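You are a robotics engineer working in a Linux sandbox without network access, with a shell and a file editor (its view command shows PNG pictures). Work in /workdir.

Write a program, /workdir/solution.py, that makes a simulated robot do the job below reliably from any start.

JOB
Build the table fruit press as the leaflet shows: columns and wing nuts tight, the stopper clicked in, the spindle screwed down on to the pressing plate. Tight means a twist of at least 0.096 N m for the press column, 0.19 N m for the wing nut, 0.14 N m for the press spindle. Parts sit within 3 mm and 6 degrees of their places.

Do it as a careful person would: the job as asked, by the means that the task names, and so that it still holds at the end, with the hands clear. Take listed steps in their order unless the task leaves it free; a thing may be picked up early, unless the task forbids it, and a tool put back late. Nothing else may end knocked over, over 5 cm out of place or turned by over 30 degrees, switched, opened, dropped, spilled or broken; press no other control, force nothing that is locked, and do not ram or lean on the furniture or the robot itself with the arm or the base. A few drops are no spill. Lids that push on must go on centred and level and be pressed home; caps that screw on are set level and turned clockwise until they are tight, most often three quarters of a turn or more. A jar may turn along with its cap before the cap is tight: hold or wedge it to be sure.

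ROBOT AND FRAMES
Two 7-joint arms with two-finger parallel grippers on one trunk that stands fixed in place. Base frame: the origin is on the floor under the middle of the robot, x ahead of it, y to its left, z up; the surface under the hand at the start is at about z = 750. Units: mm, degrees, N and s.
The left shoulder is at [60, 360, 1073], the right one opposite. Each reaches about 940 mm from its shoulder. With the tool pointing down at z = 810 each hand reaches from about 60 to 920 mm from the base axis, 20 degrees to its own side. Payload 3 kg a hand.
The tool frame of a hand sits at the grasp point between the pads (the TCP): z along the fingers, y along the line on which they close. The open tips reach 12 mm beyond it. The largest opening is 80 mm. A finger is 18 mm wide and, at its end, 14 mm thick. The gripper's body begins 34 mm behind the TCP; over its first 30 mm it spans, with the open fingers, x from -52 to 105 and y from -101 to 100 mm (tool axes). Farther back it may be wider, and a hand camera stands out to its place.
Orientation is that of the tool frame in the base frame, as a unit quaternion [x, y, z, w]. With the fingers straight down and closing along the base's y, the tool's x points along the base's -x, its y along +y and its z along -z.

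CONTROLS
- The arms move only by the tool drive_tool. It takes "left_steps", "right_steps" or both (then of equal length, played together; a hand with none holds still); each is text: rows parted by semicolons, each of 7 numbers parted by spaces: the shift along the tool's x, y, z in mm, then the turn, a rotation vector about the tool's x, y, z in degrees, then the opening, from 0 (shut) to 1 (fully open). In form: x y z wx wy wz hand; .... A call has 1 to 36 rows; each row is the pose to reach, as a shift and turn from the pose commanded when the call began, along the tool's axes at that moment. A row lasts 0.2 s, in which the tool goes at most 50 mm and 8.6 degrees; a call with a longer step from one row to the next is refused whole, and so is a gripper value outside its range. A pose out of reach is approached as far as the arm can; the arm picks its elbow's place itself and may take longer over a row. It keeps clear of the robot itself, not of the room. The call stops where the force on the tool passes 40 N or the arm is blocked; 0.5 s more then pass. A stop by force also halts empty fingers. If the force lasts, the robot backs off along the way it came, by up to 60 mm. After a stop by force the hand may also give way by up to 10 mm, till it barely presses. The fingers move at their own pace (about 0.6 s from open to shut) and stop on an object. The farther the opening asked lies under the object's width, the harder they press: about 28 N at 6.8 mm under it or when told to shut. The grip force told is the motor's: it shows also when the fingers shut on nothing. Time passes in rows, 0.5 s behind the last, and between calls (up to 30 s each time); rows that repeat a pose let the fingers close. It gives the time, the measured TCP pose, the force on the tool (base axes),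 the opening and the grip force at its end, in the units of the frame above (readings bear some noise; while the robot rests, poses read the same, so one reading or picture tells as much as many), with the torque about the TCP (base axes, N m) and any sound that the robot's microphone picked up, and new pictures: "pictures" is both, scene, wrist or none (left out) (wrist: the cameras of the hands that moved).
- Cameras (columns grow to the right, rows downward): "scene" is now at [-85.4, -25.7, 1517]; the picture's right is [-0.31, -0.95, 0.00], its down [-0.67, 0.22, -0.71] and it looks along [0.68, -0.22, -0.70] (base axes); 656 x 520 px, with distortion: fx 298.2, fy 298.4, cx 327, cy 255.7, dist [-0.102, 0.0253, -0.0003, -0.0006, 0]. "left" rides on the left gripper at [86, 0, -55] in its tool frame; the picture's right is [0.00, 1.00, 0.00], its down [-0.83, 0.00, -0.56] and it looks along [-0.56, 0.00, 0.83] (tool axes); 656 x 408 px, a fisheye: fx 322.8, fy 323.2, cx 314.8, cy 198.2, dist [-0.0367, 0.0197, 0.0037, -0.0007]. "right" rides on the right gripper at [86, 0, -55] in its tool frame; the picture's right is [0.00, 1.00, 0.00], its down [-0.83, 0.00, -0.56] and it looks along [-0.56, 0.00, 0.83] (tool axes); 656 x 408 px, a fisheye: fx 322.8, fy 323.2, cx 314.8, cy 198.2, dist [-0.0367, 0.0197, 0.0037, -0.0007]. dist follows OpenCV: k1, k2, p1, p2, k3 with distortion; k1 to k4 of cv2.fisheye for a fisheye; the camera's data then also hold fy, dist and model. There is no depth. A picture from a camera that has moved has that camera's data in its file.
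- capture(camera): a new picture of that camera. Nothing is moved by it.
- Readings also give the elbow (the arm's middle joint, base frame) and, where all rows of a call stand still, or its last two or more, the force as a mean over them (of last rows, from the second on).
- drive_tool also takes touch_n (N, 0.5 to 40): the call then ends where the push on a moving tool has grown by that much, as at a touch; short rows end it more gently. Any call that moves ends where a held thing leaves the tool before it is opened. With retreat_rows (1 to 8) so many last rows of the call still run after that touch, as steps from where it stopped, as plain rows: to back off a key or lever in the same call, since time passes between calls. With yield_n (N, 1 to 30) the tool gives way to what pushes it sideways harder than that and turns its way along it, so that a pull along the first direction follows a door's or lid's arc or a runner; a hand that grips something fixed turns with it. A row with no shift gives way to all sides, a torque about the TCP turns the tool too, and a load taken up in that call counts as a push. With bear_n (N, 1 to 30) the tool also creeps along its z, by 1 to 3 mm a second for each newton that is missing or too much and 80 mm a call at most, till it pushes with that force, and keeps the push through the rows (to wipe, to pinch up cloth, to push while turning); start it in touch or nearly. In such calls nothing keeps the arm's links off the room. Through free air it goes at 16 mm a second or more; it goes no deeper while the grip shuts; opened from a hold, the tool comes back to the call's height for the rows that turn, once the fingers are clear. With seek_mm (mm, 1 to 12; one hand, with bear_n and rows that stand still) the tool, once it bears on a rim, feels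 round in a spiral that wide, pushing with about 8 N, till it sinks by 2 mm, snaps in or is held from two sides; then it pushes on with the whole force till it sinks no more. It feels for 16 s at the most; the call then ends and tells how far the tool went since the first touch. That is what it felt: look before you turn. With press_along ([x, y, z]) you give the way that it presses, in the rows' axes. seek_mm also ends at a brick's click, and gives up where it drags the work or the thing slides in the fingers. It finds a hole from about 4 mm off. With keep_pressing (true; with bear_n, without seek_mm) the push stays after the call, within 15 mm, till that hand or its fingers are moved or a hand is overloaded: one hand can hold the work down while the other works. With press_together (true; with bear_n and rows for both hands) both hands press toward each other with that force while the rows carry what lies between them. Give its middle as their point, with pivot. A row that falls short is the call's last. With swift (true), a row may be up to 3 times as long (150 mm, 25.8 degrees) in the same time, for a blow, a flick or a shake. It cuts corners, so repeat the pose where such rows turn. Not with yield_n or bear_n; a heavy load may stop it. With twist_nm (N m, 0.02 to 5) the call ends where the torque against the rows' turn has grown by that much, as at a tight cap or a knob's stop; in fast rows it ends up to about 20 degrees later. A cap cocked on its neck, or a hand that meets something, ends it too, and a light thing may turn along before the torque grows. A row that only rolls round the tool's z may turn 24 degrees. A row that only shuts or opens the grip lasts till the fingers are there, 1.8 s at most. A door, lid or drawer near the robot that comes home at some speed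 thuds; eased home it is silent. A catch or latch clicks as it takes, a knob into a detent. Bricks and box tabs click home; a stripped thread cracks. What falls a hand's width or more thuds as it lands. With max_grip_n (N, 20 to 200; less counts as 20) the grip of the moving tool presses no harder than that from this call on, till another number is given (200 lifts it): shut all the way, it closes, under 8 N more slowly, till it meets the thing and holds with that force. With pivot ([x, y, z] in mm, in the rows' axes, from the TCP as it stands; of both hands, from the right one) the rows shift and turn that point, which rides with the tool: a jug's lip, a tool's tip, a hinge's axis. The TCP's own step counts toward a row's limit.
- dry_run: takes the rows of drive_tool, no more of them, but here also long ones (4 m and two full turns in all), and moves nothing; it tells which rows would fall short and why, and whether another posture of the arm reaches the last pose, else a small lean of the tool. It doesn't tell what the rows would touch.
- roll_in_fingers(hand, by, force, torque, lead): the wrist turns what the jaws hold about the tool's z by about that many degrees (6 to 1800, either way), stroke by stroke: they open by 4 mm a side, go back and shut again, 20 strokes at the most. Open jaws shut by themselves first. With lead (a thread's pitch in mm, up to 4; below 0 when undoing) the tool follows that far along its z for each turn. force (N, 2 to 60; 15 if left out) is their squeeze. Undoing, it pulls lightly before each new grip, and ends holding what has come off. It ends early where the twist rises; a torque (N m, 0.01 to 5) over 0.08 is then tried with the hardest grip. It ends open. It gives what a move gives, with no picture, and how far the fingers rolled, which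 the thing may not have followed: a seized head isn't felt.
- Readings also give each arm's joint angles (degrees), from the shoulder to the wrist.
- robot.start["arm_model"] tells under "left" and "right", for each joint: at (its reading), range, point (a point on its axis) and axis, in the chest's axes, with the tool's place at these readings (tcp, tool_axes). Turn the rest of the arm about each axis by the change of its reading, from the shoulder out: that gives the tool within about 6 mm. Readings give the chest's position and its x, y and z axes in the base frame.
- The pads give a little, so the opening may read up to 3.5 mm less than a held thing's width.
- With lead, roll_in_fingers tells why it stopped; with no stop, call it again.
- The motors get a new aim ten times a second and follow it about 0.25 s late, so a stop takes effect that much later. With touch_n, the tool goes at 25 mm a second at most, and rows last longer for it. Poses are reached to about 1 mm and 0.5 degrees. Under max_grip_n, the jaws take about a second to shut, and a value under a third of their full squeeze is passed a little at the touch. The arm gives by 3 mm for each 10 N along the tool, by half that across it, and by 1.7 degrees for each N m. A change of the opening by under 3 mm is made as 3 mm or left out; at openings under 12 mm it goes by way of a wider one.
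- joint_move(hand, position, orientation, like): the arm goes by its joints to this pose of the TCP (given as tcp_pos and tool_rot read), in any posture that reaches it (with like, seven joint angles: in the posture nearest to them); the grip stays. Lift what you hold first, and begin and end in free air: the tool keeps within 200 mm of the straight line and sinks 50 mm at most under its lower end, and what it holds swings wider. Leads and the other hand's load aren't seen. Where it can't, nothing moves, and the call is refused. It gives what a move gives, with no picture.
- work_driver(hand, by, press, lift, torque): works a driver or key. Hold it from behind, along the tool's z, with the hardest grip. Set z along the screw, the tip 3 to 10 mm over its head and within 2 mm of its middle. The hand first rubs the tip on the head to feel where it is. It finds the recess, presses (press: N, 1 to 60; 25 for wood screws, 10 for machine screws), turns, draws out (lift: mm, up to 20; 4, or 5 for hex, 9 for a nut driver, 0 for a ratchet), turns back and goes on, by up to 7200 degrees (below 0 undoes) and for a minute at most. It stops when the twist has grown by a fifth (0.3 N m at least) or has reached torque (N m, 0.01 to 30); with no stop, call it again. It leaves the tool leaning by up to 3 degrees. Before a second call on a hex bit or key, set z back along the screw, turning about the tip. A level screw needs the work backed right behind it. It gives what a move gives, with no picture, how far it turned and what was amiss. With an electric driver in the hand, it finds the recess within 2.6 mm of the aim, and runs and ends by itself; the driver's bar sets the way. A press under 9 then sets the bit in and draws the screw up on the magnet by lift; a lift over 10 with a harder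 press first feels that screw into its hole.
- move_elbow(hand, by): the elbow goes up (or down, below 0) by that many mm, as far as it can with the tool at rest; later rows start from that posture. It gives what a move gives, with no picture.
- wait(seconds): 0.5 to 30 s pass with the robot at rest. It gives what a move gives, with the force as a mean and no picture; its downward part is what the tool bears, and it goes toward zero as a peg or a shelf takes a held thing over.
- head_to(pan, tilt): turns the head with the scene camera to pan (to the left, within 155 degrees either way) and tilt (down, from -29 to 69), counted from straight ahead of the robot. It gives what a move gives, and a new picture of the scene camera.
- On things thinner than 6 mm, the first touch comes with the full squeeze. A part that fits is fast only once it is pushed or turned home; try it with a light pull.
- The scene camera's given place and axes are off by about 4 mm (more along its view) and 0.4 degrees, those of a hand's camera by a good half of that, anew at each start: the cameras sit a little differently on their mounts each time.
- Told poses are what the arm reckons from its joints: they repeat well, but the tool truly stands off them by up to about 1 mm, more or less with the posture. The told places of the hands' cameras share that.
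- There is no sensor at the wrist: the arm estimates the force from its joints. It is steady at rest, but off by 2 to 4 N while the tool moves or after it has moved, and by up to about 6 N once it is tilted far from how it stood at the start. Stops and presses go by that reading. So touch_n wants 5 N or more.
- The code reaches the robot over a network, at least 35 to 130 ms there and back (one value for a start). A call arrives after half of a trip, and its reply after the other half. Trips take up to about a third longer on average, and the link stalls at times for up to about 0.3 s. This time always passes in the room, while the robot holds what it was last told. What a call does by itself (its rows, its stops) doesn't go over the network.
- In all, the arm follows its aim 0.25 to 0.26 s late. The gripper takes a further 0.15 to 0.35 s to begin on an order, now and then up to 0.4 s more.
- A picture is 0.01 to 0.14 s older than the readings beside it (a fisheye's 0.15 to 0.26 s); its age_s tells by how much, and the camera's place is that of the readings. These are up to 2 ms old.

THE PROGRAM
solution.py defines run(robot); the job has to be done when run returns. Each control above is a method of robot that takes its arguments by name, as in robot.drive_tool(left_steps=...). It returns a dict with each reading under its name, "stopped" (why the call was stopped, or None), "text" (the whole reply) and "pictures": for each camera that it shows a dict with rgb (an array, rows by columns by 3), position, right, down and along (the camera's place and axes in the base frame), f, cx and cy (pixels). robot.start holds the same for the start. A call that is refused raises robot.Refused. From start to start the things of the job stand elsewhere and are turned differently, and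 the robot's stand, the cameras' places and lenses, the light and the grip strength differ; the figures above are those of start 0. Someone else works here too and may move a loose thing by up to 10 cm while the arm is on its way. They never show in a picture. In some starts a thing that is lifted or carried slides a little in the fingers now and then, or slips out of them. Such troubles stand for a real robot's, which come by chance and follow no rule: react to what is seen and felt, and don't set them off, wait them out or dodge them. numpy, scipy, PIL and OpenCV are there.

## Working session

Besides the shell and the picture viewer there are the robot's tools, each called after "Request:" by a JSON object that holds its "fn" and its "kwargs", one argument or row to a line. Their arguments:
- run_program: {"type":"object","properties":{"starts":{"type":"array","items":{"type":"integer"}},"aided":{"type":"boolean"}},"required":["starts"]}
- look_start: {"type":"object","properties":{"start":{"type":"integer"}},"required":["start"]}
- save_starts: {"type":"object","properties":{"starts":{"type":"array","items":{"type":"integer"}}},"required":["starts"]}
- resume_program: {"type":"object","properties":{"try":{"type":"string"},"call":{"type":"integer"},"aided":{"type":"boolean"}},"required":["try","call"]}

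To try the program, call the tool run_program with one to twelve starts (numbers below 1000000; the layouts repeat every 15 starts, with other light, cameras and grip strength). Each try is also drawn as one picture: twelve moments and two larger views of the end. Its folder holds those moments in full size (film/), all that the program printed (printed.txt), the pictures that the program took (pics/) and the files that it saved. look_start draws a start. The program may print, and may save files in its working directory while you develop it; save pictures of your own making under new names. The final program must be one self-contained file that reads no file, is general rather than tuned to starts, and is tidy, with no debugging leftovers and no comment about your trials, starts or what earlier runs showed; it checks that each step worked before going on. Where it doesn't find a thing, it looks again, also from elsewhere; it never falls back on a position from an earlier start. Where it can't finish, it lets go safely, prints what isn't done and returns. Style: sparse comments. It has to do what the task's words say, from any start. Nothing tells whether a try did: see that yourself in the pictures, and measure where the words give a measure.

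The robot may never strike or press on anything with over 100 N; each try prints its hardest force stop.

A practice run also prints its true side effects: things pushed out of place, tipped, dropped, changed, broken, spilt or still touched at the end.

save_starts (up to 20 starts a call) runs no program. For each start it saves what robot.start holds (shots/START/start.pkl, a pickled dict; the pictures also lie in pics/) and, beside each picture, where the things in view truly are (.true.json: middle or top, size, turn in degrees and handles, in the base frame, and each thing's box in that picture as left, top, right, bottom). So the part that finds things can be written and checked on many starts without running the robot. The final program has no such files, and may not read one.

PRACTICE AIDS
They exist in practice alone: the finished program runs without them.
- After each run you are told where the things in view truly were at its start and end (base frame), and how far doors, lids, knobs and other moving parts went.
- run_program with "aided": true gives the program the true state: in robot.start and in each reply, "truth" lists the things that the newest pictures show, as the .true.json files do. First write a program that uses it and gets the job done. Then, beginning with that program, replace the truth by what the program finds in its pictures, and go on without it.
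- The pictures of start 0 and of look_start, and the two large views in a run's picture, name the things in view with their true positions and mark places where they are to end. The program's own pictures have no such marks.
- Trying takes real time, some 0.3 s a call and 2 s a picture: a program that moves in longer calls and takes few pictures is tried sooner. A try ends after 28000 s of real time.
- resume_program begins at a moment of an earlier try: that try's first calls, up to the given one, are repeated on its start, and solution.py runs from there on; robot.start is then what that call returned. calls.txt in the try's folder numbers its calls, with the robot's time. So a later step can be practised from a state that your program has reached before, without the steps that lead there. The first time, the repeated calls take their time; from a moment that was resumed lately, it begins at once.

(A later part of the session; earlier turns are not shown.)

Request:
{"fn": "run_program", "kwargs": {
  "starts": [15,30,45,60,75,90,105,120,135,150],
  "aided": true
}}

```text
start 15: the program ran to its end; ended at 695 s after 309 calls; force stops 5, the hardest at 47 N; side effects: none; picture: runs/011_start15/film.png
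truly, at the start (base frame, mm): basket slat middle [552.0, 162.0, 808.0], turned 0.0 degrees; basket slat middle [552.0, 116.0, 808.0], turned 0.0 degrees; basket slat middle [552.0, 70.0, 808.0], turned 0.0 degrees; basket slat middle [552.0, 24.0, 808.0], turned 0.0 degrees; basket slat middle [552.0, -22.0, 808.0], turned 0.0 degrees; basket slat middle [608.0, 162.0, 808.0], turned 0.0 degrees; basket slat middle [608.0, 116.0, 808.0], turned 0.0 degrees; basket slat middle [608.0, 70.0, 808.0], turned 0.0 degrees; basket slat middle [608.0, 24.0, 808.0], turned 0.0 degrees; basket slat middle [608.0, -22.0, 808.0], turned 0.0 degrees; basket hoop middle [763.0, 124.0, 771.0], turned -133.0 degrees; pressing plate middle [792.0, -420.0, 811.0], turned -8.0 degrees; cross bar middle [780.0, -210.0, 783.0], turned -90.0 degrees; drain stopper middle [513.0, -365.0, 770.0], turned -148.0 degrees; press column middle [615.0, -400.0, 825.0], turned -90.0 degrees; press column middle [680.0, -400.0, 825.0], turned -90.0 degrees
truly, at the end (base frame, mm): basket slat middle [589.0, -240.0, 828.0], turned 36.0 degrees; basket slat middle [614.0, -258.0, 828.0], turned -108.0 degrees; basket slat middle [646.0, -258.0, 828.0], turned -72.0 degrees; basket slat middle [671.0, -240.0, 828.0], turned -36.0 degrees; basket slat middle [678.0, -212.0, 830.0], turned 0.0 degrees; basket slat middle [580.0, -210.0, 828.0], turned 0.0 degrees; basket slat middle [590.0, -181.0, 828.0], turned -36.0 degrees; basket slat middle [580.0, -156.0, 806.0], turned 107.0 degrees; basket slat middle [714.0, 20.0, 766.0], turned -13.0 degrees; basket slat middle [687.0, -194.0, 831.0], turned 36.0 degrees; basket hoop middle [763.0, 124.0, 771.0], turned -133.0 degrees; pressing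 plate middle [631.0, -209.0, 835.0], turned -8.0 degrees; cross bar middle [780.0, -210.0, 783.0], turned -90.0 degrees; drain stopper middle [512.0, -364.0, 770.0], turned -148.0 degrees; press column middle [630.0, -315.0, 862.0], turned 7.0 degrees; press column middle [630.0, -105.0, 862.0], turned 26.0 degrees
-315.2  925.9] yaw 98.2 gap 16.5 40.0 F [ 1.4 -0.9 -0.6] Tz 1.51 []
slow 2946 543.3 [ 629.5 -315.2  925.9] yaw 94.0 gap 18.6 40.0 F [ 1.5 -1.3  0.5] Tz 1.71 []
slow 2955 544.3 [ 629.2 -314.9  925.9] yaw 89.6 gap 21.2 40.2 F [ 0.1 -1.  -0.1] Tz 2.02 []
spindle 2996 555.8 [ 510.3 -563.9  778.3] yaw 137.8 gap 11.0 39.9 F [1.4 0.4 0.8] Tz -0.36 []
holder 3026 562.7 [ 607.4 -515.   833.3] yaw -0.1 gap 11.0 40.1 F [ 2.9  0.3 -0.1] Tz -0.17 ["stopped in row 4 (right hand): the force on the tool changed by as much as was asked; the commanded pose now lies on the row's line, as far along as t"]
seek 3101 572.7 [ 605.4 -514.4  811.9] yaw 0.2 gap 11.0 39.8 F [1.4 1.1 0.8] Tz -0.37 ['the right tool went since the first touch: [-1.6, 0.8, -21.3]', 'stopped in row 4 (right hand): it sank and bears again, or is held from two sides; the commanded pose is now the measured one']
regrip 3139 579.9 [ 615.1 -515.5  837.8] yaw 90.2 gap 19.4 40.3 F [ 1.5 -0.6  0.2] Tz 0.12 []
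sp touch 3163 585.8 [ 630.1 -210.   966.1] yaw 140.0 gap 19.4 40.3 F [0.4 0.6 0.1] Tz -0.09 []
tw 3170 588.4 [ 630.5 -210.6  964.4] yaw -39.7 gap 19.4 39.8 F [ 1.1  0.5 -0.5] Tz -0.06 []
tw 3210 596.1 [ 630.1 -211.2  963.7] yaw -40.4 gap 18.6 39.9 F [-0.1 -2.6  3.8] Tz 0.04 []
tw 3247 604.3 [ 630.3 -211.1  961.8] yaw -40.3 gap 18.8 40.0 F [ 0.2 -1.4  4.6] Tz -0.12 []
tw 3286 612.6 [ 629.8 -211.2  960.3] yaw -40.2 gap 18.8 40.3 F [-1.3 -2.4  4.7] Tz -0.16 []
tw 3334 621.4 [ 629.9 -210.7  958.1] yaw -40.5 gap 18.8 40.2 F [ 1.1 -2.1  4.9] Tz -0.01 []
tw 3382 631.0 [ 630.3 -210.7  956.2] yaw -40.2 gap 19.4 39.5 F [ 1.1 -0.8  3.6] Tz -0.07 []
tw 3421 640.2 [ 630.  -209.9  954.3] yaw -40.1 gap 19.4 40.0 F [ 2.4 -0.3  2. ] Tz 0.03 []
tw 3461 648.8 [ 629.7 -210.   953.2] yaw -40.0 gap 19.4 40.0 F [ 0.5 -1.4  3.1] Tz 0.05 []
tw 3514 658.6 [ 629.9 -210.   952.3] yaw -40.0 gap 19.4 40.0 F [ 1.3 -0.5  0.5] Tz -0.16 []
tw 3564 667.5 [ 630.1 -210.1  951.5] yaw -40.1 gap 19.4 40.1 F [-1.  -0.7  1.9] Tz -0.14 []
tw 3599 676.1 [ 633.9 -213.8  969.8] yaw -39.6 gap 0.0 30.7 F [ 1.7 -0.8 -1.9] Tz -0.08 []
tw 3615 684.6 [ 634.8 -212.8  969.2] yaw -39.8 gap 0.0 31.8 F [ 0.2 -0.9 -0.5] Tz -0.09 []
slow 3630 690.5 [ 635.  -213.3  968.9] yaw 135.3 gap 31.9 0.0 F [ 0.8 -0.1 -0.7] Tz -0.03 []
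slow 3632 691.5 [ 635.  -213.8  968.8] yaw 130.5 gap 31.9 0.1 F [-0.2 -0.2  0.2] Tz 0.14 []
slow 3635 692.8 [ 634.9 -213.4  968.8] yaw 125.7 gap 31.9 0.0 F [-1.  -1.1 -0.2] Tz 0.18 []

start 30: the program ran to its end; ended at 613 s after 294 calls; force stops 1, the hardest at 40 N; side effects: none; picture: runs/011_start30/film.png
truly, at the start (base frame, mm): basket slat middle [552.0, 162.0, 808.0], turned 0.0 degrees; basket slat middle [552.0, 116.0, 808.0], turned 0.0 degrees; basket slat middle [552.0, 70.0, 808.0], turned 0.0 degrees; basket slat middle [552.0, 24.0, 808.0], turned 0.0 degrees; basket slat middle [552.0, -22.0, 808.0], turned 0.0 degrees; basket slat middle [608.0, 162.0, 808.0], turned 0.0 degrees; basket slat middle [608.0, 116.0, 808.0], turned 0.0 degrees; basket slat middle [608.0, 70.0, 808.0], turned 0.0 degrees; basket slat middle [608.0, 24.0, 808.0], turned 0.0 degrees; basket slat middle [608.0, -22.0, 808.0], turned 0.0 degrees; basket hoop middle [763.0, 124.0, 771.0], turned -133.0 degrees; pressing plate middle [792.0, -420.0, 811.0], turned -8.0 degrees; cross bar middle [780.0, -210.0, 783.0], turned -90.0 degrees; drain stopper middle [513.0, -365.0, 770.0], turned -148.0 degrees; press column middle [615.0, -400.0, 825.0], turned -90.0 degrees; press column middle [680.0, -400.0, 825.0], turned -90.0 degrees
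truly, at the end (base frame, mm): basket slat middle [589.0, -239.0, 828.0], turned 36.0 degrees; basket slat middle [614.0, -258.0, 828.0], turned -108.0 degrees; basket slat middle [645.0, -257.0, 828.0], turned -72.0 degrees; basket slat middle [670.0, -239.0, 828.0], turned -36.0 degrees; basket slat middle [679.0, -210.0, 828.0], turned 0.0 degrees; basket slat middle [579.0, -210.0, 828.0], turned 0.0 degrees; basket slat middle [589.0, -181.0, 828.0], turned -36.0 degrees; basket slat middle [614.0, -163.0, 828.0], turned -72.0 degrees; basket slat middle [740.0, -51.0, 766.0], turned 173.0 degrees; basket slat middle [698.0, -194.0, 806.0], turned -11.0 degrees; basket hoop middle [763.0, 124.0, 771.0], turned -133.0 degrees; pressing plate middle [629.0, -210.0, 835.0], turned -8.0 degrees; cross bar middle [630.0, -210.0, 907.0], turned -90.0 degrees; drain stopper middle [512.0, -364.0, 770.0], turned -148.0 degrees; press column middle [629.0, -315.0, 862.0], turned 8.0 degrees; press column middle [629.0, -105.0, 862.0], turned 27.0 degrees
7.7 [ 629.1 -315.1  924.8] yaw 84.8 gap 15.8 35.2 F [-1.1  0.4 -0.7] Tz 0.63 []
slow 2631 498.7 [ 629.  -315.   924.8] yaw 79.7 gap 15.9 34.9 F [-2.1  0.8 -1. ] Tz 0.8 []
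slow 2645 499.8 [ 629.  -315.   924.8] yaw 75.1 gap 16.1 34.6 F [-1.3 -1.  -0.9] Tz 0.77 []
spindle 2676 508.8 [ 509.5 -564.6  777.9] yaw 138.1 gap 11.1 34.7 F [-0.9 -1.8  0.9] Tz 0.2 []
holder 2701 515.4 [ 606.8 -515.2  833.2] yaw 0.2 gap 11.1 35.2 F [ 0.4 -2.4  1.6] Tz 0.29 ["stopped in row 4 (right hand): the force on the tool changed by as much as was asked; the commanded pose now lies on the row's line, as far along as t"]
seek 2763 524.4 [ 604.6 -515.7  815.4] yaw 0.9 gap 11.2 34.9 F [ 0.7 -3.8  1.4] Tz 0.27 ['the right tool went since the first touch: [-2.3, 0.0, -17.7]', 'stopped in row 4 (right hand): it sank and bears again, or is held from two sides; the commanded pose is now the measured one']
regrip 2820 535.8 [ 615.4 -515.3  838.3] yaw 90.1 gap 19.4 34.3 F [-0.8  0.5  0.4] Tz 0.05 []
sp touch 2850 542.8 [ 630.6 -210.4  973.3] yaw 140.0 gap 19.2 34.9 F [ 0.   2.4 -0.5] Tz 0.08 ["stopped in row 8 (right hand): the force on the tool changed by as much as was asked; the commanded pose now lies on the row's line, as far along as t"]
tw 2867 545.1 [ 629.8 -209.9  971.2] yaw -39.9 gap 19.2 34.7 F [-2.8  2.2 -2.3] Tz 0.09 []
tw 2904 552.6 [ 629.7 -209.7  969.1] yaw -40.5 gap 19.2 34.8 F [-2.   1.3  0.4] Tz 0.13 []
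tw 2940 560.1 [ 629.9 -209.9  967. ] yaw -40.2 gap 19.2 35.0 F [-1.4  1.7  0.6] Tz 0.14 []
tw 2979 567.7 [ 629.4 -209.5  965. ] yaw -40.2 gap 19.2 34.9 F [-3.2  4.  -0.1] Tz 0.11 []
tw 3027 575.8 [ 629.5 -209.4  963.6] yaw -40.2 gap 18.9 34.7 F [-5.4  3.1 -0.8] Tz 0.09 []
tw 3078 584.5 [ 630.  -209.9  961.5] yaw -40.2 gap 19.0 35.5 F [-2.5  3.3 -0.5] Tz 0.08 []
tw 3123 593.1 [ 629.9 -209.9  959.3] yaw -40.2 gap 19.2 34.8 F [-3.7  2.6 -0.5] Tz 0.13 []
tw 3162 601.4 [ 630.4 -210.2  958.7] yaw -39.6 gap 18.9 34.7 F [-4.4  1.8  0.8] Tz 0.31 []
tw 3185 607.6 [ 629.5 -209.7  959.1] yaw 126.0 gap 19.7 35.1 F [-0.9 -1.8 -0.6] Tz 0.77 ['stopped in row 6 (right hand): the torque grew by the amount asked; the commanded pose is now the measured one']
slow 3192 608.6 [ 629.9 -210.1  959.1] yaw 122.3 gap 20.9 35.1 F [-1.4  0.2  0.3] Tz 1.46 []
slow 3199 609.5 [ 630.2 -210.1  958.9] yaw 117.6 gap 23.5 35.4 F [-0.1  1.   0.7] Tz 1.65 []
slow 3205 610.5 [ 629.7 -209.8  958.9] yaw 113.1 gap 26.3 34.3 F [-0.6  0.   3.3] Tz 2.15 []

start 45: the program ran to its end; ended at 649 s after 294 calls; force stops 1, the hardest at 44 N; side effects: tp slat6 on the floor; tp spindle is still touched; picture: runs/011_start45/film.png
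truly, at the start (base frame, mm): basket slat middle [552.0, 162.0, 808.0], turned 0.0 degrees; basket slat middle [552.0, 116.0, 808.0], turned 0.0 degrees; basket slat middle [552.0, 70.0, 808.0], turned 0.0 degrees; basket slat middle [552.0, 24.0, 808.0], turned 0.0 degrees; basket slat middle [552.0, -22.0, 808.0], turned 0.0 degrees; basket slat middle [608.0, 162.0, 808.0], turned 0.0 degrees; basket slat middle [608.0, 116.0, 808.0], turned 0.0 degrees; basket slat middle [608.0, 70.0, 808.0], turned 0.0 degrees; basket slat middle [608.0, 24.0, 808.0], turned 0.0 degrees; basket slat middle [608.0, -22.0, 808.0], turned 0.0 degrees; basket hoop middle [763.0, 124.0, 771.0], turned -133.0 degrees; pressing plate middle [792.0, -420.0, 811.0], turned -8.0 degrees; cross bar middle [780.0, -210.0, 783.0], turned -90.0 degrees; drain stopper middle [513.0, -365.0, 770.0], turned -148.0 degrees; press column middle [615.0, -400.0, 825.0], turned -90.0 degrees; press column middle [680.0, -400.0, 825.0], turned -90.0 degrees
truly, at the end (base frame, mm): basket slat middle [562.0, -178.0, 806.0], turned -175.0 degrees; basket slat middle [581.0, -246.0, 813.0], turned -107.0 degrees; basket slat middle [643.0, -258.0, 828.0], turned -74.0 degrees; basket slat middle [668.0, -241.0, 828.0], turned -38.0 degrees; basket slat middle [679.0, -212.0, 828.0], turned -2.0 degrees; basket slat middle [336.0, -197.0, 4.0], turned 155.0 degrees; basket slat middle [589.0, -179.0, 828.0], turned -38.0 degrees; basket slat middle [615.0, -162.0, 828.0], turned -74.0 degrees; basket slat middle [683.0, -59.0, 766.0], turned 171.0 degrees; basket slat middle [696.0, -178.0, 806.0], turned 7.0 degrees; basket hoop middle [769.0, 121.0, 771.0], turned -134.0 degrees; pressing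 plate middle [628.0, -210.0, 835.0], turned -10.0 degrees; cross bar middle [629.0, -210.0, 907.0], turned -92.0 degrees; drain stopper middle [508.0, -361.0, 771.0], turned -153.0 degrees; press column middle [626.0, -315.0, 862.0], turned 6.0 degrees; press column middle [632.0, -105.0, 862.0], turned 25.0 degrees
yaw 0.1 gap 11.2 36.0 F [ 0.1 -1.2  0.9] Tz 0.22 ['the right tool went since the first touch: [-0.9, -0.5, -17.7]', 'stopped in row 4 (right hand): it sank and bears again, or is held from two sides; the commanded pose is now the measured one']
regrip 3158 556.0 [ 615.3 -515.5  837.7] yaw 90.2 gap 19.8 36.1 F [-0.1  0.1 -0.5] Tz 0.01 []
sp touch 3191 562.4 [ 629.7 -210.2  973.5] yaw 140.0 gap 19.2 35.8 F [1.3 0.6 1. ] Tz 0.13 ["stopped in row 8 (right hand): the force on the tool changed by as much as was asked; the commanded pose now lies on the row's line, as far along as t"]
tw 3210 564.5 [ 629.9 -209.6  971.4] yaw -39.3 gap 19.2 36.1 F [ 0.3 -0.7 -0.7] Tz 0.05 []
tw 3241 572.1 [ 630.  -210.1  969. ] yaw -40.0 gap 19.2 36.1 F [-0.4 -0.6  0.9] Tz 0.04 []
tw 3277 580.0 [ 629.9 -209.8  967.6] yaw -40.1 gap 19.2 36.1 F [-0.7  0.9  0.7] Tz 0.04 []
tw 3323 589.1 [ 630.  -210.3  965.1] yaw -39.9 gap 19.2 36.2 F [ 0.9 -1.3  0.1] Tz 0.05 []
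tw 3368 598.2 [ 629.7 -210.3  963.8] yaw -39.9 gap 19.0 35.5 F [ 0.6 -0.3  0.4] Tz -0.07 []
tw 3413 606.9 [ 629.5 -209.9  961. ] yaw -40.1 gap 19.2 35.9 F [1.1 0.1 0.4] Tz -0.03 []
tw 3467 616.0 [ 629.5 -210.3  959.8] yaw -39.9 gap 19.0 36.3 F [-0.4 -0.5  0.3] Tz -0.01 []
tw 3523 625.0 [ 630.1 -210.4  958.1] yaw -39.6 gap 19.0 36.2 F [1.2 1.3 0.5] Tz 0.14 []
tw 3556 632.4 [ 629.5 -209.6  959.2] yaw 127.6 gap 19.5 36.0 F [ 1.9 -2.7  0.6] Tz 0.52 ['stopped in row 6 (right hand): the torque grew by the amount asked; the commanded pose is now the measured one']
slow 3565 633.4 [ 629.5 -209.8  959.2] yaw 123.6 gap 20.5 36.4 F [ 0.7 -0.1  0.5] Tz 1.38 []
slow 3571 634.3 [ 629.3 -209.5  959.4] yaw 118.8 gap 23.1 36.1 F [-2.1 -0.3  0.7] Tz 1.5 []
slow 3578 635.3 [ 629.5 -209.6  959.4] yaw 114.5 gap 25.7 36.7 F [-1.6 -0.8 -0.2] Tz 1.72 []
slow 3585 636.3 [ 629.4 -209.6  959.4] yaw 110.1 gap 29.1 36.0 F [ 1.7 -1.   0.3] Tz 2.16 []
slow 3593 637.2 [ 629.5 -209.7  959.4] yaw 106.0 gap 32.5 35.2 F [ 0.7 -0.8  0.6] Tz 2.68 []
slow 3602 638.2 [ 629.7 -209.7  959.3] yaw 102.3 gap 35.9 36.3 F [ 1.7 -2.1  0.4] Tz 3.38 []
slow 3611 639.1 [ 629.8 -210.2  959.2] yaw 98.6 gap 39.5 36.2 F [ 1.9 -1.9  1.8] Tz 4.12 []
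slow 3619 640.1 [ 629.1 -209.6  959.1] yaw 95.4 gap 43.2 36.2 F [ 0.8 -3.5 -0.1] Tz 5.35 []
slow 3628 641.1 [ 629.3 -209.6  959.1] yaw 91.3 gap 49.4 35.8 F [-1.4 -5.7  1. ] Tz 7.41 []
slow 3635 642.0 [ 628.6 -209.3  959.1] yaw 88.2 gap 53.8 36.5 F [ 1.1 -7.7  0.6] Tz 11.86 []

start 60: the program ran to its end; ended at 672 s after 300 calls; force stops 1, the hardest at 55 N; side effects: none; picture: runs/011_start60/film.png
truly, at the start (base frame, mm): basket slat middle [552.0, 162.0, 808.0], turned 0.0 degrees; basket slat middle [552.0, 116.0, 808.0], turned 0.0 degrees; basket slat middle [552.0, 70.0, 808.0], turned 0.0 degrees; basket slat middle [552.0, 24.0, 808.0], turned 0.0 degrees; basket slat middle [552.0, -22.0, 808.0], turned 0.0 degrees; basket slat middle [608.0, 162.0, 808.0], turned 0.0 degrees; basket slat middle [608.0, 116.0, 808.0], turned 0.0 degrees; basket slat middle [608.0, 70.0, 808.0], turned 0.0 degrees; basket slat middle [608.0, 24.0, 808.0], turned 0.0 degrees; basket slat middle [608.0, -22.0, 808.0], turned 0.0 degrees; basket hoop middle [763.0, 124.0, 771.0], turned -133.0 degrees; pressing plate middle [792.0, -420.0, 811.0], turned -8.0 degrees; cross bar middle [780.0, -210.0, 783.0], turned -90.0 degrees; drain stopper middle [513.0, -365.0, 770.0], turned -148.0 degrees; press column middle [615.0, -400.0, 825.0], turned -90.0 degrees; press column middle [680.0, -400.0, 825.0], turned -90.0 degrees
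truly, at the end (base frame, mm): basket slat middle [578.0, -237.0, 844.0], turned 12.0 degrees; basket slat middle [597.0, -247.0, 838.0], turned -132.0 degrees; basket slat middle [604.0, -168.0, 838.0], turned 120.0 degrees; basket slat middle [626.0, -273.0, 815.0], turned 108.0 degrees; basket slat middle [721.0, -225.0, 766.0], turned -11.0 degrees; basket slat middle [584.0, -174.0, 845.0], turned -23.0 degrees; basket slat middle [564.0, -124.0, 773.0], turned -79.0 degrees; basket slat middle [633.0, -159.0, 838.0], turned -96.0 degrees; basket slat middle [748.0, -115.0, 766.0], turned 169.0 degrees; basket slat middle [687.0, -185.0, 813.0], turned 26.0 degrees; basket hoop middle [777.0, 117.0, 771.0], turned -136.0 degrees; pressing plate middle [628.0, -210.0, 844.0], turned -31.0 degrees; cross bar middle [628.0, -210.0, 916.0], turned -114.0 degrees; drain stopper middle [499.0, -357.0, 771.0], turned -151.0 degrees; press column middle [586.0, -306.0, 871.0], turned -16.0 degrees; press column middle [670.0, -114.0, 871.0], turned 3.0 degrees
0.4 gap 11.2 32.0 F [ 1.1 -0.1 -0.4] Tz 0.2 ['the right tool went since the first touch: [-0.8, -0.7, -21.3]', 'stopped in row 4 (right hand): it sank and bears again, or is held from two sides; the commanded pose is now the measured one']
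regrip 3363 582.5 [ 615.3 -515.6  837.7] yaw 90.2 gap 19.5 32.5 F [ 1.5  0.3 -0.5] Tz -0.02 []
sp touch 3396 589.8 [ 630.6 -210.2  972.9] yaw 140.0 gap 19.4 32.3 F [ 1.4  0.1 -1. ] Tz 0.13 ["stopped in row 8 (right hand): the force on the tool changed by as much as was asked; the commanded pose now lies on the row's line, as far along as t"]
tw 3418 592.2 [ 630.4 -209.5  970.8] yaw -39.5 gap 19.4 32.6 F [ 0.8  0.5 -0.7] Tz 0.13 []
tw 3455 599.5 [ 630.5 -210.1  969.2] yaw -40.4 gap 19.4 32.2 F [ 3.4 -0.6  0.7] Tz 0.08 []
tw 3492 607.1 [ 630.7 -210.   966.5] yaw -39.9 gap 19.4 31.7 F [ 1.2 -0.9  0.1] Tz 0.01 []
tw 3533 614.6 [ 630.5 -209.9  964.8] yaw -39.9 gap 19.4 31.9 F [ 0.2  0.7 -0.9] Tz 0.02 []
tw 3583 622.9 [ 630.8 -209.9  962.9] yaw -39.9 gap 19.4 31.9 F [ 2.2  0.  -0.6] Tz 0.04 []
tw 3628 631.2 [ 630.6 -210.   961. ] yaw -39.9 gap 19.4 31.7 F [ 1.1 -0.3 -0.9] Tz 0.02 []
tw 3671 639.6 [ 630.1 -209.6  959. ] yaw -39.9 gap 19.4 32.1 F [ 0.9  2.7 -1.5] Tz 0.13 []
tw 3728 648.7 [ 630.4 -210.1  957.2] yaw -39.4 gap 19.4 32.1 F [ 3.6 -0.1 -1.1] Tz 0.35 []
tw 3760 655.9 [ 630.5 -209.6  958.8] yaw 127.4 gap 19.5 31.5 F [ 1.5  0.1 -1.1] Tz 0.53 ['stopped in row 6 (right hand): the torque grew by the amount asked; the commanded pose is now the measured one']
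slow 3769 656.9 [ 630.4 -209.7  958.8] yaw 123.5 gap 20.6 31.6 F [ 0.6 -0.3 -1.3] Tz 1.2 []
slow 3775 657.9 [ 630.3 -209.7  958.9] yaw 118.9 gap 23.2 32.3 F [ 1.   0.1 -1. ] Tz 1.4 []
slow 3782 658.8 [ 630.4 -209.7  958.9] yaw 114.4 gap 26.1 32.2 F [ 1.4 -0.6 -0.9] Tz 1.72 []
slow 3788 659.8 [ 630.7 -209.8  959. ] yaw 110.1 gap 29.1 31.6 F [ 1.2 -1.1 -1.7] Tz 2.11 []
slow 3794 660.8 [ 630.1 -209.6  959. ] yaw 106.1 gap 32.5 32.1 F [ 2.1 -0.3  0.3] Tz 2.73 []
slow 3801 661.8 [ 630.2 -209.5  959.1] yaw 101.8 gap 36.3 32.0 F [ 1.5 -0.8 -1.7] Tz 3.19 []
slow 3806 662.7 [ 630.7 -209.8  959.2] yaw 98.4 gap 40.2 32.6 F [ 0.8 -1.7 -0.6] Tz 4.02 []
slow 3812 663.7 [ 630.1 -209.5  959.3] yaw 95.4 gap 43.7 31.8 F [ 2.  -0.2 -0.6] Tz 5.15 []
slow 3819 664.7 [ 630.1 -209.5  959.3] yaw 91.3 gap 49.6 32.1 F [ 1.2 -3.3  2.2] Tz 7.25 []
slow 3827 665.6 [ 629.9 -209.4  959. ] yaw 88.4 gap 53.3 32.1 F [-0.1 -7.2  2.3] Tz 11.9 []

start 75: the program ran to its end; ended at 585 s after 269 calls; force stops 0; side effects: none; picture: runs/011_start75/film.png
truly, at the start (base frame, mm): basket slat middle [552.0, 162.0, 808.0], turned 0.0 degrees; basket slat middle [552.0, 116.0, 808.0], turned 0.0 degrees; basket slat middle [552.0, 70.0, 808.0], turned 0.0 degrees; basket slat middle [552.0, 24.0, 808.0], turned 0.0 degrees; basket slat middle [552.0, -22.0, 808.0], turned 0.0 degrees; basket slat middle [608.0, 162.0, 808.0], turned 0.0 degrees; basket slat middle [608.0, 116.0, 808.0], turned 0.0 degrees; basket slat middle [608.0, 70.0, 808.0], turned 0.0 degrees; basket slat middle [608.0, 24.0, 808.0], turned 0.0 degrees; basket slat middle [608.0, -22.0, 808.0], turned 0.0 degrees; basket hoop middle [763.0, 124.0, 771.0], turned -133.0 degrees; pressing plate middle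 [792.0, -420.0, 811.0], turned -8.0 degrees; cross bar middle [780.0, -210.0, 783.0], turned -90.0 degrees; drain stopper middle [513.0, -365.0, 770.0], turned -148.0 degrees; press column middle [615.0, -400.0, 825.0], turned -90.0 degrees; press column middle [680.0, -400.0, 825.0], turned -90.0 degrees
truly, at the end (base frame, mm): basket slat middle [589.0, -239.0, 828.0], turned 36.0 degrees; basket slat middle [614.0, -257.0, 828.0], turned -108.0 degrees; basket slat middle [645.0, -257.0, 828.0], turned -72.0 degrees; basket slat middle [670.0, -239.0, 828.0], turned -36.0 degrees; basket slat middle [680.0, -210.0, 828.0], turned 0.0 degrees; basket slat middle [580.0, -209.0, 828.0], turned 0.0 degrees; basket slat middle [589.0, -180.0, 828.0], turned -36.0 degrees; basket slat middle [614.0, -162.0, 828.0], turned -72.0 degrees; basket slat middle [641.0, -28.0, 778.0], turned 0.0 degrees; basket slat middle [693.0, -186.0, 806.0], turned -14.0 degrees; basket hoop middle [763.0, 124.0, 771.0], turned -133.0 degrees; pressing plate middle [631.0, -209.0, 835.0], turned -8.0 degrees; cross bar middle [630.0, -210.0, 907.0], turned -90.0 degrees; drain stopper middle [512.0, -364.0, 770.0], turned -148.0 degrees; press column middle [630.0, -315.0, 862.0], turned 7.0 degrees; press column middle [630.0, -105.0, 862.0], turned 27.0 degrees
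]
slow 2540 474.8 [ 629.9 -314.8  926.4] yaw 80.5 gap 15.4 41.8 F [0.2 0.8 2.1] Tz 0.32 []
slow 2551 475.8 [ 629.8 -315.1  926.4] yaw 76.2 gap 15.8 42.0 F [-0.5 -0.1  1.6] Tz 0.65 []
slow 2563 476.7 [ 629.7 -315.1  926.4] yaw 71.6 gap 16.0 41.8 F [0.1 0.2 1.4] Tz 0.73 []
spindle 2603 486.1 [ 509.4 -564.2  778.3] yaw 137.6 gap 11.0 42.3 F [1.2 1.5 0.3] Tz -0.01 []
holder 2626 491.2 [ 607.1 -515.8  834.2] yaw -0.2 gap 11.0 42.0 F [0.4 0.3 0.8] Tz -0.12 ["stopped in row 3 (right hand): the force on the tool changed by as much as was asked; the commanded pose now lies on the row's line, as far along as t"]
seek 2694 500.0 [ 604.4 -514.6  818. ] yaw 1.2 gap 11.0 41.8 F [-0.2 -0.7  2.8] Tz 0.01 ['the right tool went since the first touch: [-2.8, 1.1, -16.0]', 'stopped in row 4 (right hand): it sank and bears again, or is held from two sides; the commanded pose is now the measured one']
regrip 2729 507.4 [ 615.  -515.6  838. ] yaw 90.2 gap 19.4 41.6 F [0.8 0.3 0.7] Tz -0.05 []
sp touch 2761 513.8 [ 631.  -210.8  972.8] yaw 139.9 gap 19.4 42.1 F [ 2.2 -1.1 -1.2] Tz 0.04 ["stopped in row 8 (right hand): the force on the tool changed by as much as was asked; the commanded pose now lies on the row's line, as far along as t"]
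tw 2780 516.0 [ 629.8 -209.6  971. ] yaw -39.8 gap 19.4 42.1 F [-0.2 -1.6  0.1] Tz -0.02 []
tw 2823 524.3 [ 630.6 -210.7  968.8] yaw -40.2 gap 19.3 41.7 F [ 0.1 -1.8  1.7] Tz 0.04 []
tw 2860 531.8 [ 630.5 -210.6  967.5] yaw -40.3 gap 19.3 41.6 F [-0.9 -1.5  3.9] Tz -0.01 []
tw 2905 540.3 [ 630.3 -210.7  964.9] yaw -40.0 gap 19.4 41.8 F [-0.8 -1.7  0.6] Tz 0.16 []
tw 2948 548.6 [ 630.5 -210.5  962.7] yaw -40.3 gap 19.4 41.6 F [-1.3 -2.3  1.6] Tz 0.02 []
tw 2994 557.4 [ 630.3 -210.7  961.4] yaw -40.3 gap 19.4 42.5 F [ 2.1 -1.6  1.2] Tz 0.06 []
tw 3036 565.5 [ 630.5 -210.9  958.9] yaw -40.3 gap 19.4 41.9 F [-1.7 -0.5  2.7] Tz 0.0 []
tw 3090 574.2 [ 630.2 -210.3  958.4] yaw -39.8 gap 19.0 41.7 F [-0.3 -2.3  0.2] Tz 0.13 []
tw 3118 580.4 [ 630.1 -210.1  959.1] yaw 134.4 gap 19.0 42.1 F [0.  2.4 1.1] Tz 0.15 ['stopped in row 5 (right hand): the torque grew by the amount asked; the commanded pose is now the measured one']
slow 3124 581.4 [ 630.  -210.   959.1] yaw 129.9 gap 19.1 41.9 F [-0.1  0.   0.9] Tz 0.31 []
slow 3132 582.3 [ 630.4 -210.3  959.1] yaw 125.4 gap 19.4 42.3 F [0.7 0.4 1.6] Tz 0.72 []
slow 3139 583.3 [ 630.1 -210.3  959.1] yaw 122.0 gap 20.5 41.6 F [ 1.2 -0.2  1. ] Tz 1.61 []

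start 90: the program ran to its end; ended at 548 s after 290 calls; force stops 0; side effects: none; picture: runs/011_start90/film.png
truly, at the start (base frame, mm): basket slat middle [552.0, 162.0, 808.0], turned 0.0 degrees; basket slat middle [552.0, 116.0, 808.0], turned 0.0 degrees; basket slat middle [552.0, 70.0, 808.0], turned 0.0 degrees; basket slat middle [552.0, 24.0, 808.0], turned 0.0 degrees; basket slat middle [552.0, -22.0, 808.0], turned 0.0 degrees; basket slat middle [608.0, 162.0, 808.0], turned 0.0 degrees; basket slat middle [608.0, 116.0, 808.0], turned 0.0 degrees; basket slat middle [608.0, 70.0, 808.0], turned 0.0 degrees; basket slat middle [608.0, 24.0, 808.0], turned 0.0 degrees; basket slat middle [608.0, -22.0, 808.0], turned 0.0 degrees; basket hoop middle [763.0, 124.0, 771.0], turned -133.0 degrees; pressing plate middle [792.0, -420.0, 811.0], turned -8.0 degrees; cross bar middle [780.0, -210.0, 783.0], turned -90.0 degrees; drain stopper middle [513.0, -365.0, 770.0], turned -148.0 degrees; press column middle [615.0, -400.0, 825.0], turned -90.0 degrees; press column middle [680.0, -400.0, 825.0], turned -90.0 degrees
truly, at the end (base frame, mm): basket slat middle [589.0, -240.0, 828.0], turned 36.0 degrees; basket slat middle [614.0, -258.0, 828.0], turned -108.0 degrees; basket slat middle [645.0, -258.0, 828.0], turned -72.0 degrees; basket slat middle [670.0, -239.0, 828.0], turned -36.0 degrees; basket slat middle [680.0, -210.0, 828.0], turned 0.0 degrees; basket slat middle [580.0, -210.0, 828.0], turned 0.0 degrees; basket slat middle [589.0, -180.0, 828.0], turned -36.0 degrees; basket slat middle [615.0, -162.0, 828.0], turned -72.0 degrees; basket slat middle [719.0, -15.0, 766.0], turned -8.0 degrees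; basket slat middle [696.0, -193.0, 806.0], turned -136.0 degrees; basket hoop middle [763.0, 124.0, 771.0], turned -133.0 degrees; pressing plate middle [630.0, -209.0, 835.0], turned -8.0 degrees; cross bar middle [631.0, -210.0, 907.0], turned -90.0 degrees; drain stopper middle [512.0, -364.0, 770.0], turned -148.0 degrees; press column middle [630.0, -315.0, 862.0], turned 8.0 degrees; press column middle [630.0, -105.0, 862.0], turned 28.0 degrees
629.7 -315.2  925.8] yaw 88.9 gap 15.6 34.9 F [ 1.4 -1.9 -1.1] Tz 0.45 []
slow 2246 441.7 [ 629.6 -315.2  925.8] yaw 84.0 gap 16.0 35.1 F [ 1.  -1.6 -0.6] Tz 0.62 []
slow 2255 442.6 [ 629.6 -315.2  925.8] yaw 79.3 gap 16.0 34.7 F [ 1.7 -0.9 -0.8] Tz 0.81 []
spindle 2294 453.0 [ 509.8 -564.   777.3] yaw 138.2 gap 11.2 34.5 F [-0.2  0.9  0. ] Tz 0.05 []
holder 2318 458.7 [ 607.5 -515.1  833.9] yaw 0.2 gap 11.2 34.9 F [ 0.4  0.7 -0.6] Tz 0.09 ["stopped in row 3 (right hand): the force on the tool changed by as much as was asked; the commanded pose now lies on the row's line, as far along as t"]
seek 2358 464.0 [ 605.8 -515.1  815.3] yaw 0.2 gap 11.2 35.4 F [ 0.9  0.  -1.4] Tz 0.07 ['the right tool went since the first touch: [-1.5, 0.2, -18.5]', 'stopped in row 4 (right hand): it sank and bears again, or is held from two sides; the commanded pose is now the measured one']
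regrip 2403 473.3 [ 614.6 -515.3  838. ] yaw 90.2 gap 19.7 34.8 F [ 0.4 -1.5 -1.6] Tz -0.04 []
sp touch 2436 479.5 [ 630.  -209.6  973.2] yaw 139.9 gap 19.4 34.8 F [-1.1 -0.3  0.3] Tz -0.04 ["stopped in row 8 (right hand): the force on the tool changed by as much as was asked; the commanded pose now lies on the row's line, as far along as t"]
tw 2455 481.7 [ 629.7 -209.4  971.3] yaw -39.4 gap 19.4 34.8 F [ 0.4 -0.3 -2. ] Tz -0.06 []
tw 2493 489.0 [ 630.1 -209.8  969.3] yaw -39.8 gap 19.4 35.2 F [ 1.  -1.8 -1.3] Tz 0.0 []
tw 2529 496.3 [ 629.9 -209.5  967.4] yaw -40.3 gap 19.4 34.6 F [ 0.9 -0.5 -1.3] Tz -0.07 []
tw 2575 503.7 [ 629.7 -209.7  965.7] yaw -40.3 gap 19.0 35.1 F [ 1.2 -0.8  1.4] Tz -0.04 []
tw 2619 512.0 [ 629.9 -209.5  963.3] yaw -40.2 gap 19.4 35.1 F [ 0.4  0.  -0.4] Tz 0.02 []
tw 2660 520.2 [ 630.  -210.1  960.8] yaw -40.1 gap 19.4 34.5 F [ 1.  -0.3 -1.5] Tz -0.11 []
tw 2700 528.5 [ 630.1 -209.5  959.1] yaw -40.0 gap 19.4 35.1 F [ 0.7 -2.  -1.2] Tz 0.05 []
tw 2744 536.7 [ 630.1 -209.7  958. ] yaw -39.6 gap 19.0 35.5 F [ 2.7 -2.5 -2.1] Tz 0.11 []
tw 2770 542.9 [ 630.2 -208.9  959. ] yaw 125.0 gap 19.7 34.9 F [-0.3 -1.9 -0.8] Tz 0.53 ['stopped in row 6 (right hand): the torque grew by the amount asked; the commanded pose is now the measured one']
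slow 2777 543.8 [ 630.1 -209.1  959. ] yaw 121.2 gap 20.4 34.2 F [ 2.  -3.7 -1.1] Tz 1.34 []
slow 2784 544.8 [ 630.  -209.1  959. ] yaw 116.8 gap 22.8 35.3 F [-0.3 -1.7 -1.3] Tz 1.6 []
slow 2790 545.7 [ 629.9 -209.   959. ] yaw 112.6 gap 25.5 35.0 F [ 0.  -1.7 -1.6] Tz 2.04 []

start 105: the program ran to its end; ended at 668 s after 313 calls; force stops 1, the hardest at 44 N; side effects: tp spindle is still touched; picture: runs/011_start105/film.png
truly, at the start (base frame, mm): basket slat middle [552.0, 162.0, 808.0], turned 0.0 degrees; basket slat middle [552.0, 116.0, 808.0], turned 0.0 degrees; basket slat middle [552.0, 70.0, 808.0], turned 0.0 degrees; basket slat middle [552.0, 24.0, 808.0], turned 0.0 degrees; basket slat middle [552.0, -22.0, 808.0], turned 0.0 degrees; basket slat middle [608.0, 162.0, 808.0], turned 0.0 degrees; basket slat middle [608.0, 116.0, 808.0], turned 0.0 degrees; basket slat middle [608.0, 70.0, 808.0], turned 0.0 degrees; basket slat middle [608.0, 24.0, 808.0], turned 0.0 degrees; basket slat middle [608.0, -22.0, 808.0], turned 0.0 degrees; basket hoop middle [763.0, 124.0, 771.0], turned -133.0 degrees; pressing plate middle [792.0, -420.0, 811.0], turned -8.0 degrees; cross bar middle [780.0, -210.0, 783.0], turned -90.0 degrees; drain stopper middle [513.0, -365.0, 770.0], turned -148.0 degrees; press column middle [615.0, -400.0, 825.0], turned -90.0 degrees; press column middle [680.0, -400.0, 825.0], turned -90.0 degrees
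truly, at the end (base frame, mm): basket slat middle [585.0, -237.0, 829.0], turned 32.0 degrees; basket slat middle [609.0, -257.0, 828.0], turned -112.0 degrees; basket slat middle [640.0, -258.0, 828.0], turned -76.0 degrees; basket slat middle [666.0, -242.0, 828.0], turned -40.0 degrees; basket slat middle [677.0, -213.0, 829.0], turned -4.0 degrees; basket slat middle [578.0, -207.0, 829.0], turned -4.0 degrees; basket slat middle [589.0, -178.0, 829.0], turned -40.0 degrees; basket slat middle [616.0, -161.0, 828.0], turned -76.0 degrees; basket slat middle [687.0, -66.0, 777.0], turned 86.0 degrees; basket slat middle [655.0, -202.0, 812.0], turned -7.0 degrees; basket hoop middle [784.0, 115.0, 771.0], turned -137.0 degrees; pressing plate middle [628.0, -209.0, 835.0], turned -12.0 degrees; cross bar middle [629.0, -210.0, 907.0], turned -94.0 degrees; drain stopper middle [501.0, -356.0, 771.0], turned -150.0 degrees; press column middle [621.0, -315.0, 862.0], turned 4.0 degrees; press column middle [635.0, -105.0, 862.0], turned 22.0 degrees
2 gap 11.3 33.9 F [2.  1.8 2.3] Tz -0.35 ['the right tool went since the first touch: [-1.7, -0.2, -16.0]', 'stopped in row 4 (right hand): it sank and bears again, or is held from two sides; the commanded pose is now the measured one']
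regrip 3248 579.5 [ 615.1 -515.9  838.1] yaw 90.2 gap 19.7 34.2 F [ 0.   0.4 -0.3] Tz -0.11 []
sp touch 3279 586.5 [ 630.8 -210.7  973. ] yaw 139.8 gap 19.2 33.6 F [0.  0.  0.9] Tz 0.09 ["stopped in row 8 (right hand): the force on the tool changed by as much as was asked; the commanded pose now lies on the row's line, as far along as t"]
tw 3295 588.7 [ 629.7 -209.4  971.2] yaw -40.3 gap 19.0 34.1 F [-6.1  0.5  0.6] Tz 0.12 []
tw 3333 596.8 [ 630.3 -210.1  969.5] yaw -40.2 gap 19.0 34.0 F [-0.4 -2.6  0.4] Tz -0.12 []
tw 3365 604.4 [ 629.8 -209.7  967. ] yaw -39.9 gap 19.2 34.0 F [-0.3 -0.8  0.5] Tz -0.07 []
tw 3396 611.9 [ 630.1 -209.8  965.4] yaw -40.3 gap 19.0 33.9 F [-1.1  1.   0.6] Tz 0.13 []
tw 3430 620.2 [ 630.5 -210.4  963.5] yaw -40.5 gap 19.0 33.3 F [ 0.3 -3.7  0.9] Tz -0.17 []
tw 3469 628.3 [ 630.  -210.1  960.9] yaw -40.2 gap 19.2 34.3 F [ 0.9 -0.1  1. ] Tz -0.02 []
tw 3514 636.7 [ 630.1 -209.9  959.4] yaw -39.9 gap 19.0 33.7 F [-0.7 -0.5  1. ] Tz 0.01 []
tw 3564 645.0 [ 630.3 -210.4  958.2] yaw -39.9 gap 19.0 34.1 F [ 0.3 -3.1  0.2] Tz 0.14 []
tw 3591 651.4 [ 629.6 -209.7  958.3] yaw 121.4 gap 19.9 34.4 F [-2.1 -0.2  0.6] Tz 0.78 ['stopped in row 6 (right hand): the torque grew by the amount asked; the commanded pose is now the measured one']
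slow 3597 652.4 [ 629.5 -209.7  958.3] yaw 117.6 gap 21.6 33.9 F [ 0.3 -2.2 -1.1] Tz 1.18 []
slow 3603 653.3 [ 629.7 -209.9  958.3] yaw 112.8 gap 24.5 34.1 F [-0.9 -0.6  0.6] Tz 1.42 []
slow 3608 654.3 [ 629.3 -209.6  958.3] yaw 108.6 gap 27.1 34.2 F [-1.2 -2.6  1.6] Tz 1.74 []
slow 3614 655.2 [ 629.6 -209.8  958.3] yaw 104.5 gap 30.2 33.8 F [-0.9 -1.4  0.4] Tz 2.36 []
slow 3620 656.2 [ 629.6 -209.8  958.3] yaw 100.4 gap 34.1 34.2 F [-2.7 -1.   0.7] Tz 2.88 []
slow 3628 657.1 [ 629.7 -209.8  958.4] yaw 96.6 gap 37.9 34.2 F [-2.9 -2.2  0.6] Tz 3.56 []
slow 3637 658.1 [ 629.7 -209.5  958.4] yaw 93.2 gap 41.0 33.4 F [ 0.3 -2.2 -0.1] Tz 4.66 []
slow 3646 659.0 [ 629.2 -209.2  958.4] yaw 89.6 gap 46.3 33.9 F [-1.2 -4.7  1.2] Tz 5.72 []
slow 3655 660.0 [ 628.6 -208.8  958.6] yaw 85.6 gap 51.8 33.6 F [ 0.3 -7.7  0.2] Tz 8.99 []
slow 3664 661.0 [ 628.6 -208.8  958.6] yaw 84.3 gap 53.5 33.9 F [-1.7 -9.  -0.7] Tz 12.02 []

start 120: the program ran to its end; ended at 574 s after 297 calls; force stops 2, the hardest at 44 N; side effects: tp spindle is still touched; picture: runs/011_start120/film.png
truly, at the start (base frame, mm): basket slat middle [552.0, 162.0, 808.0], turned 0.0 degrees; basket slat middle [552.0, 116.0, 808.0], turned 0.0 degrees; basket slat middle [552.0, 70.0, 808.0], turned 0.0 degrees; basket slat middle [552.0, 24.0, 808.0], turned 0.0 degrees; basket slat middle [552.0, -22.0, 808.0], turned 0.0 degrees; basket slat middle [608.0, 162.0, 808.0], turned 0.0 degrees; basket slat middle [608.0, 116.0, 808.0], turned 0.0 degrees; basket slat middle [608.0, 70.0, 808.0], turned 0.0 degrees; basket slat middle [608.0, 24.0, 808.0], turned 0.0 degrees; basket slat middle [608.0, -22.0, 808.0], turned 0.0 degrees; basket hoop middle [763.0, 124.0,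 771.0], turned -133.0 degrees; pressing plate middle [792.0, -420.0, 811.0], turned -8.0 degrees; cross bar middle [780.0, -210.0, 783.0], turned -90.0 degrees; drain stopper middle [513.0, -365.0, 770.0], turned -148.0 degrees; press column middle [615.0, -400.0, 825.0], turned -90.0 degrees; press column middle [680.0, -400.0, 825.0], turned -90.0 degrees
truly, at the end (base frame, mm): basket slat middle [587.0, -237.0, 829.0], turned 34.0 degrees; basket slat middle [611.0, -256.0, 828.0], turned -110.0 degrees; basket slat middle [642.0, -258.0, 828.0], turned -74.0 degrees; basket slat middle [667.0, -240.0, 829.0], turned -38.0 degrees; basket slat middle [678.0, -211.0, 829.0], turned -2.0 degrees; basket slat middle [578.0, -207.0, 829.0], turned -2.0 degrees; basket slat middle [589.0, -178.0, 829.0], turned -38.0 degrees; basket slat middle [614.0, -161.0, 828.0], turned -74.0 degrees; basket slat middle [719.0, -38.0, 766.0], turned 171.0 degrees; basket slat middle [699.0, -196.0, 806.0], turned 4.0 degrees; basket hoop middle [771.0, 121.0, 771.0], turned -134.0 degrees; pressing plate middle [629.0, -209.0, 835.0], turned -10.0 degrees; cross bar middle [628.0, -209.0, 907.0], turned -93.0 degrees; drain stopper middle [507.0, -360.0, 771.0], turned -155.0 degrees; press column middle [624.0, -314.0, 862.0], turned 5.0 degrees; press column middle [632.0, -104.0, 862.0], turned 25.0 degrees
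5 gap 11.2 30.5 F [-1.5  0.4 -0.9] Tz -0.07 ['the right tool went since the first touch: [-1.0, 0.0, -21.3]', 'stopped in row 4 (right hand): it sank and bears again, or is held from two sides; the commanded pose is now the measured one']
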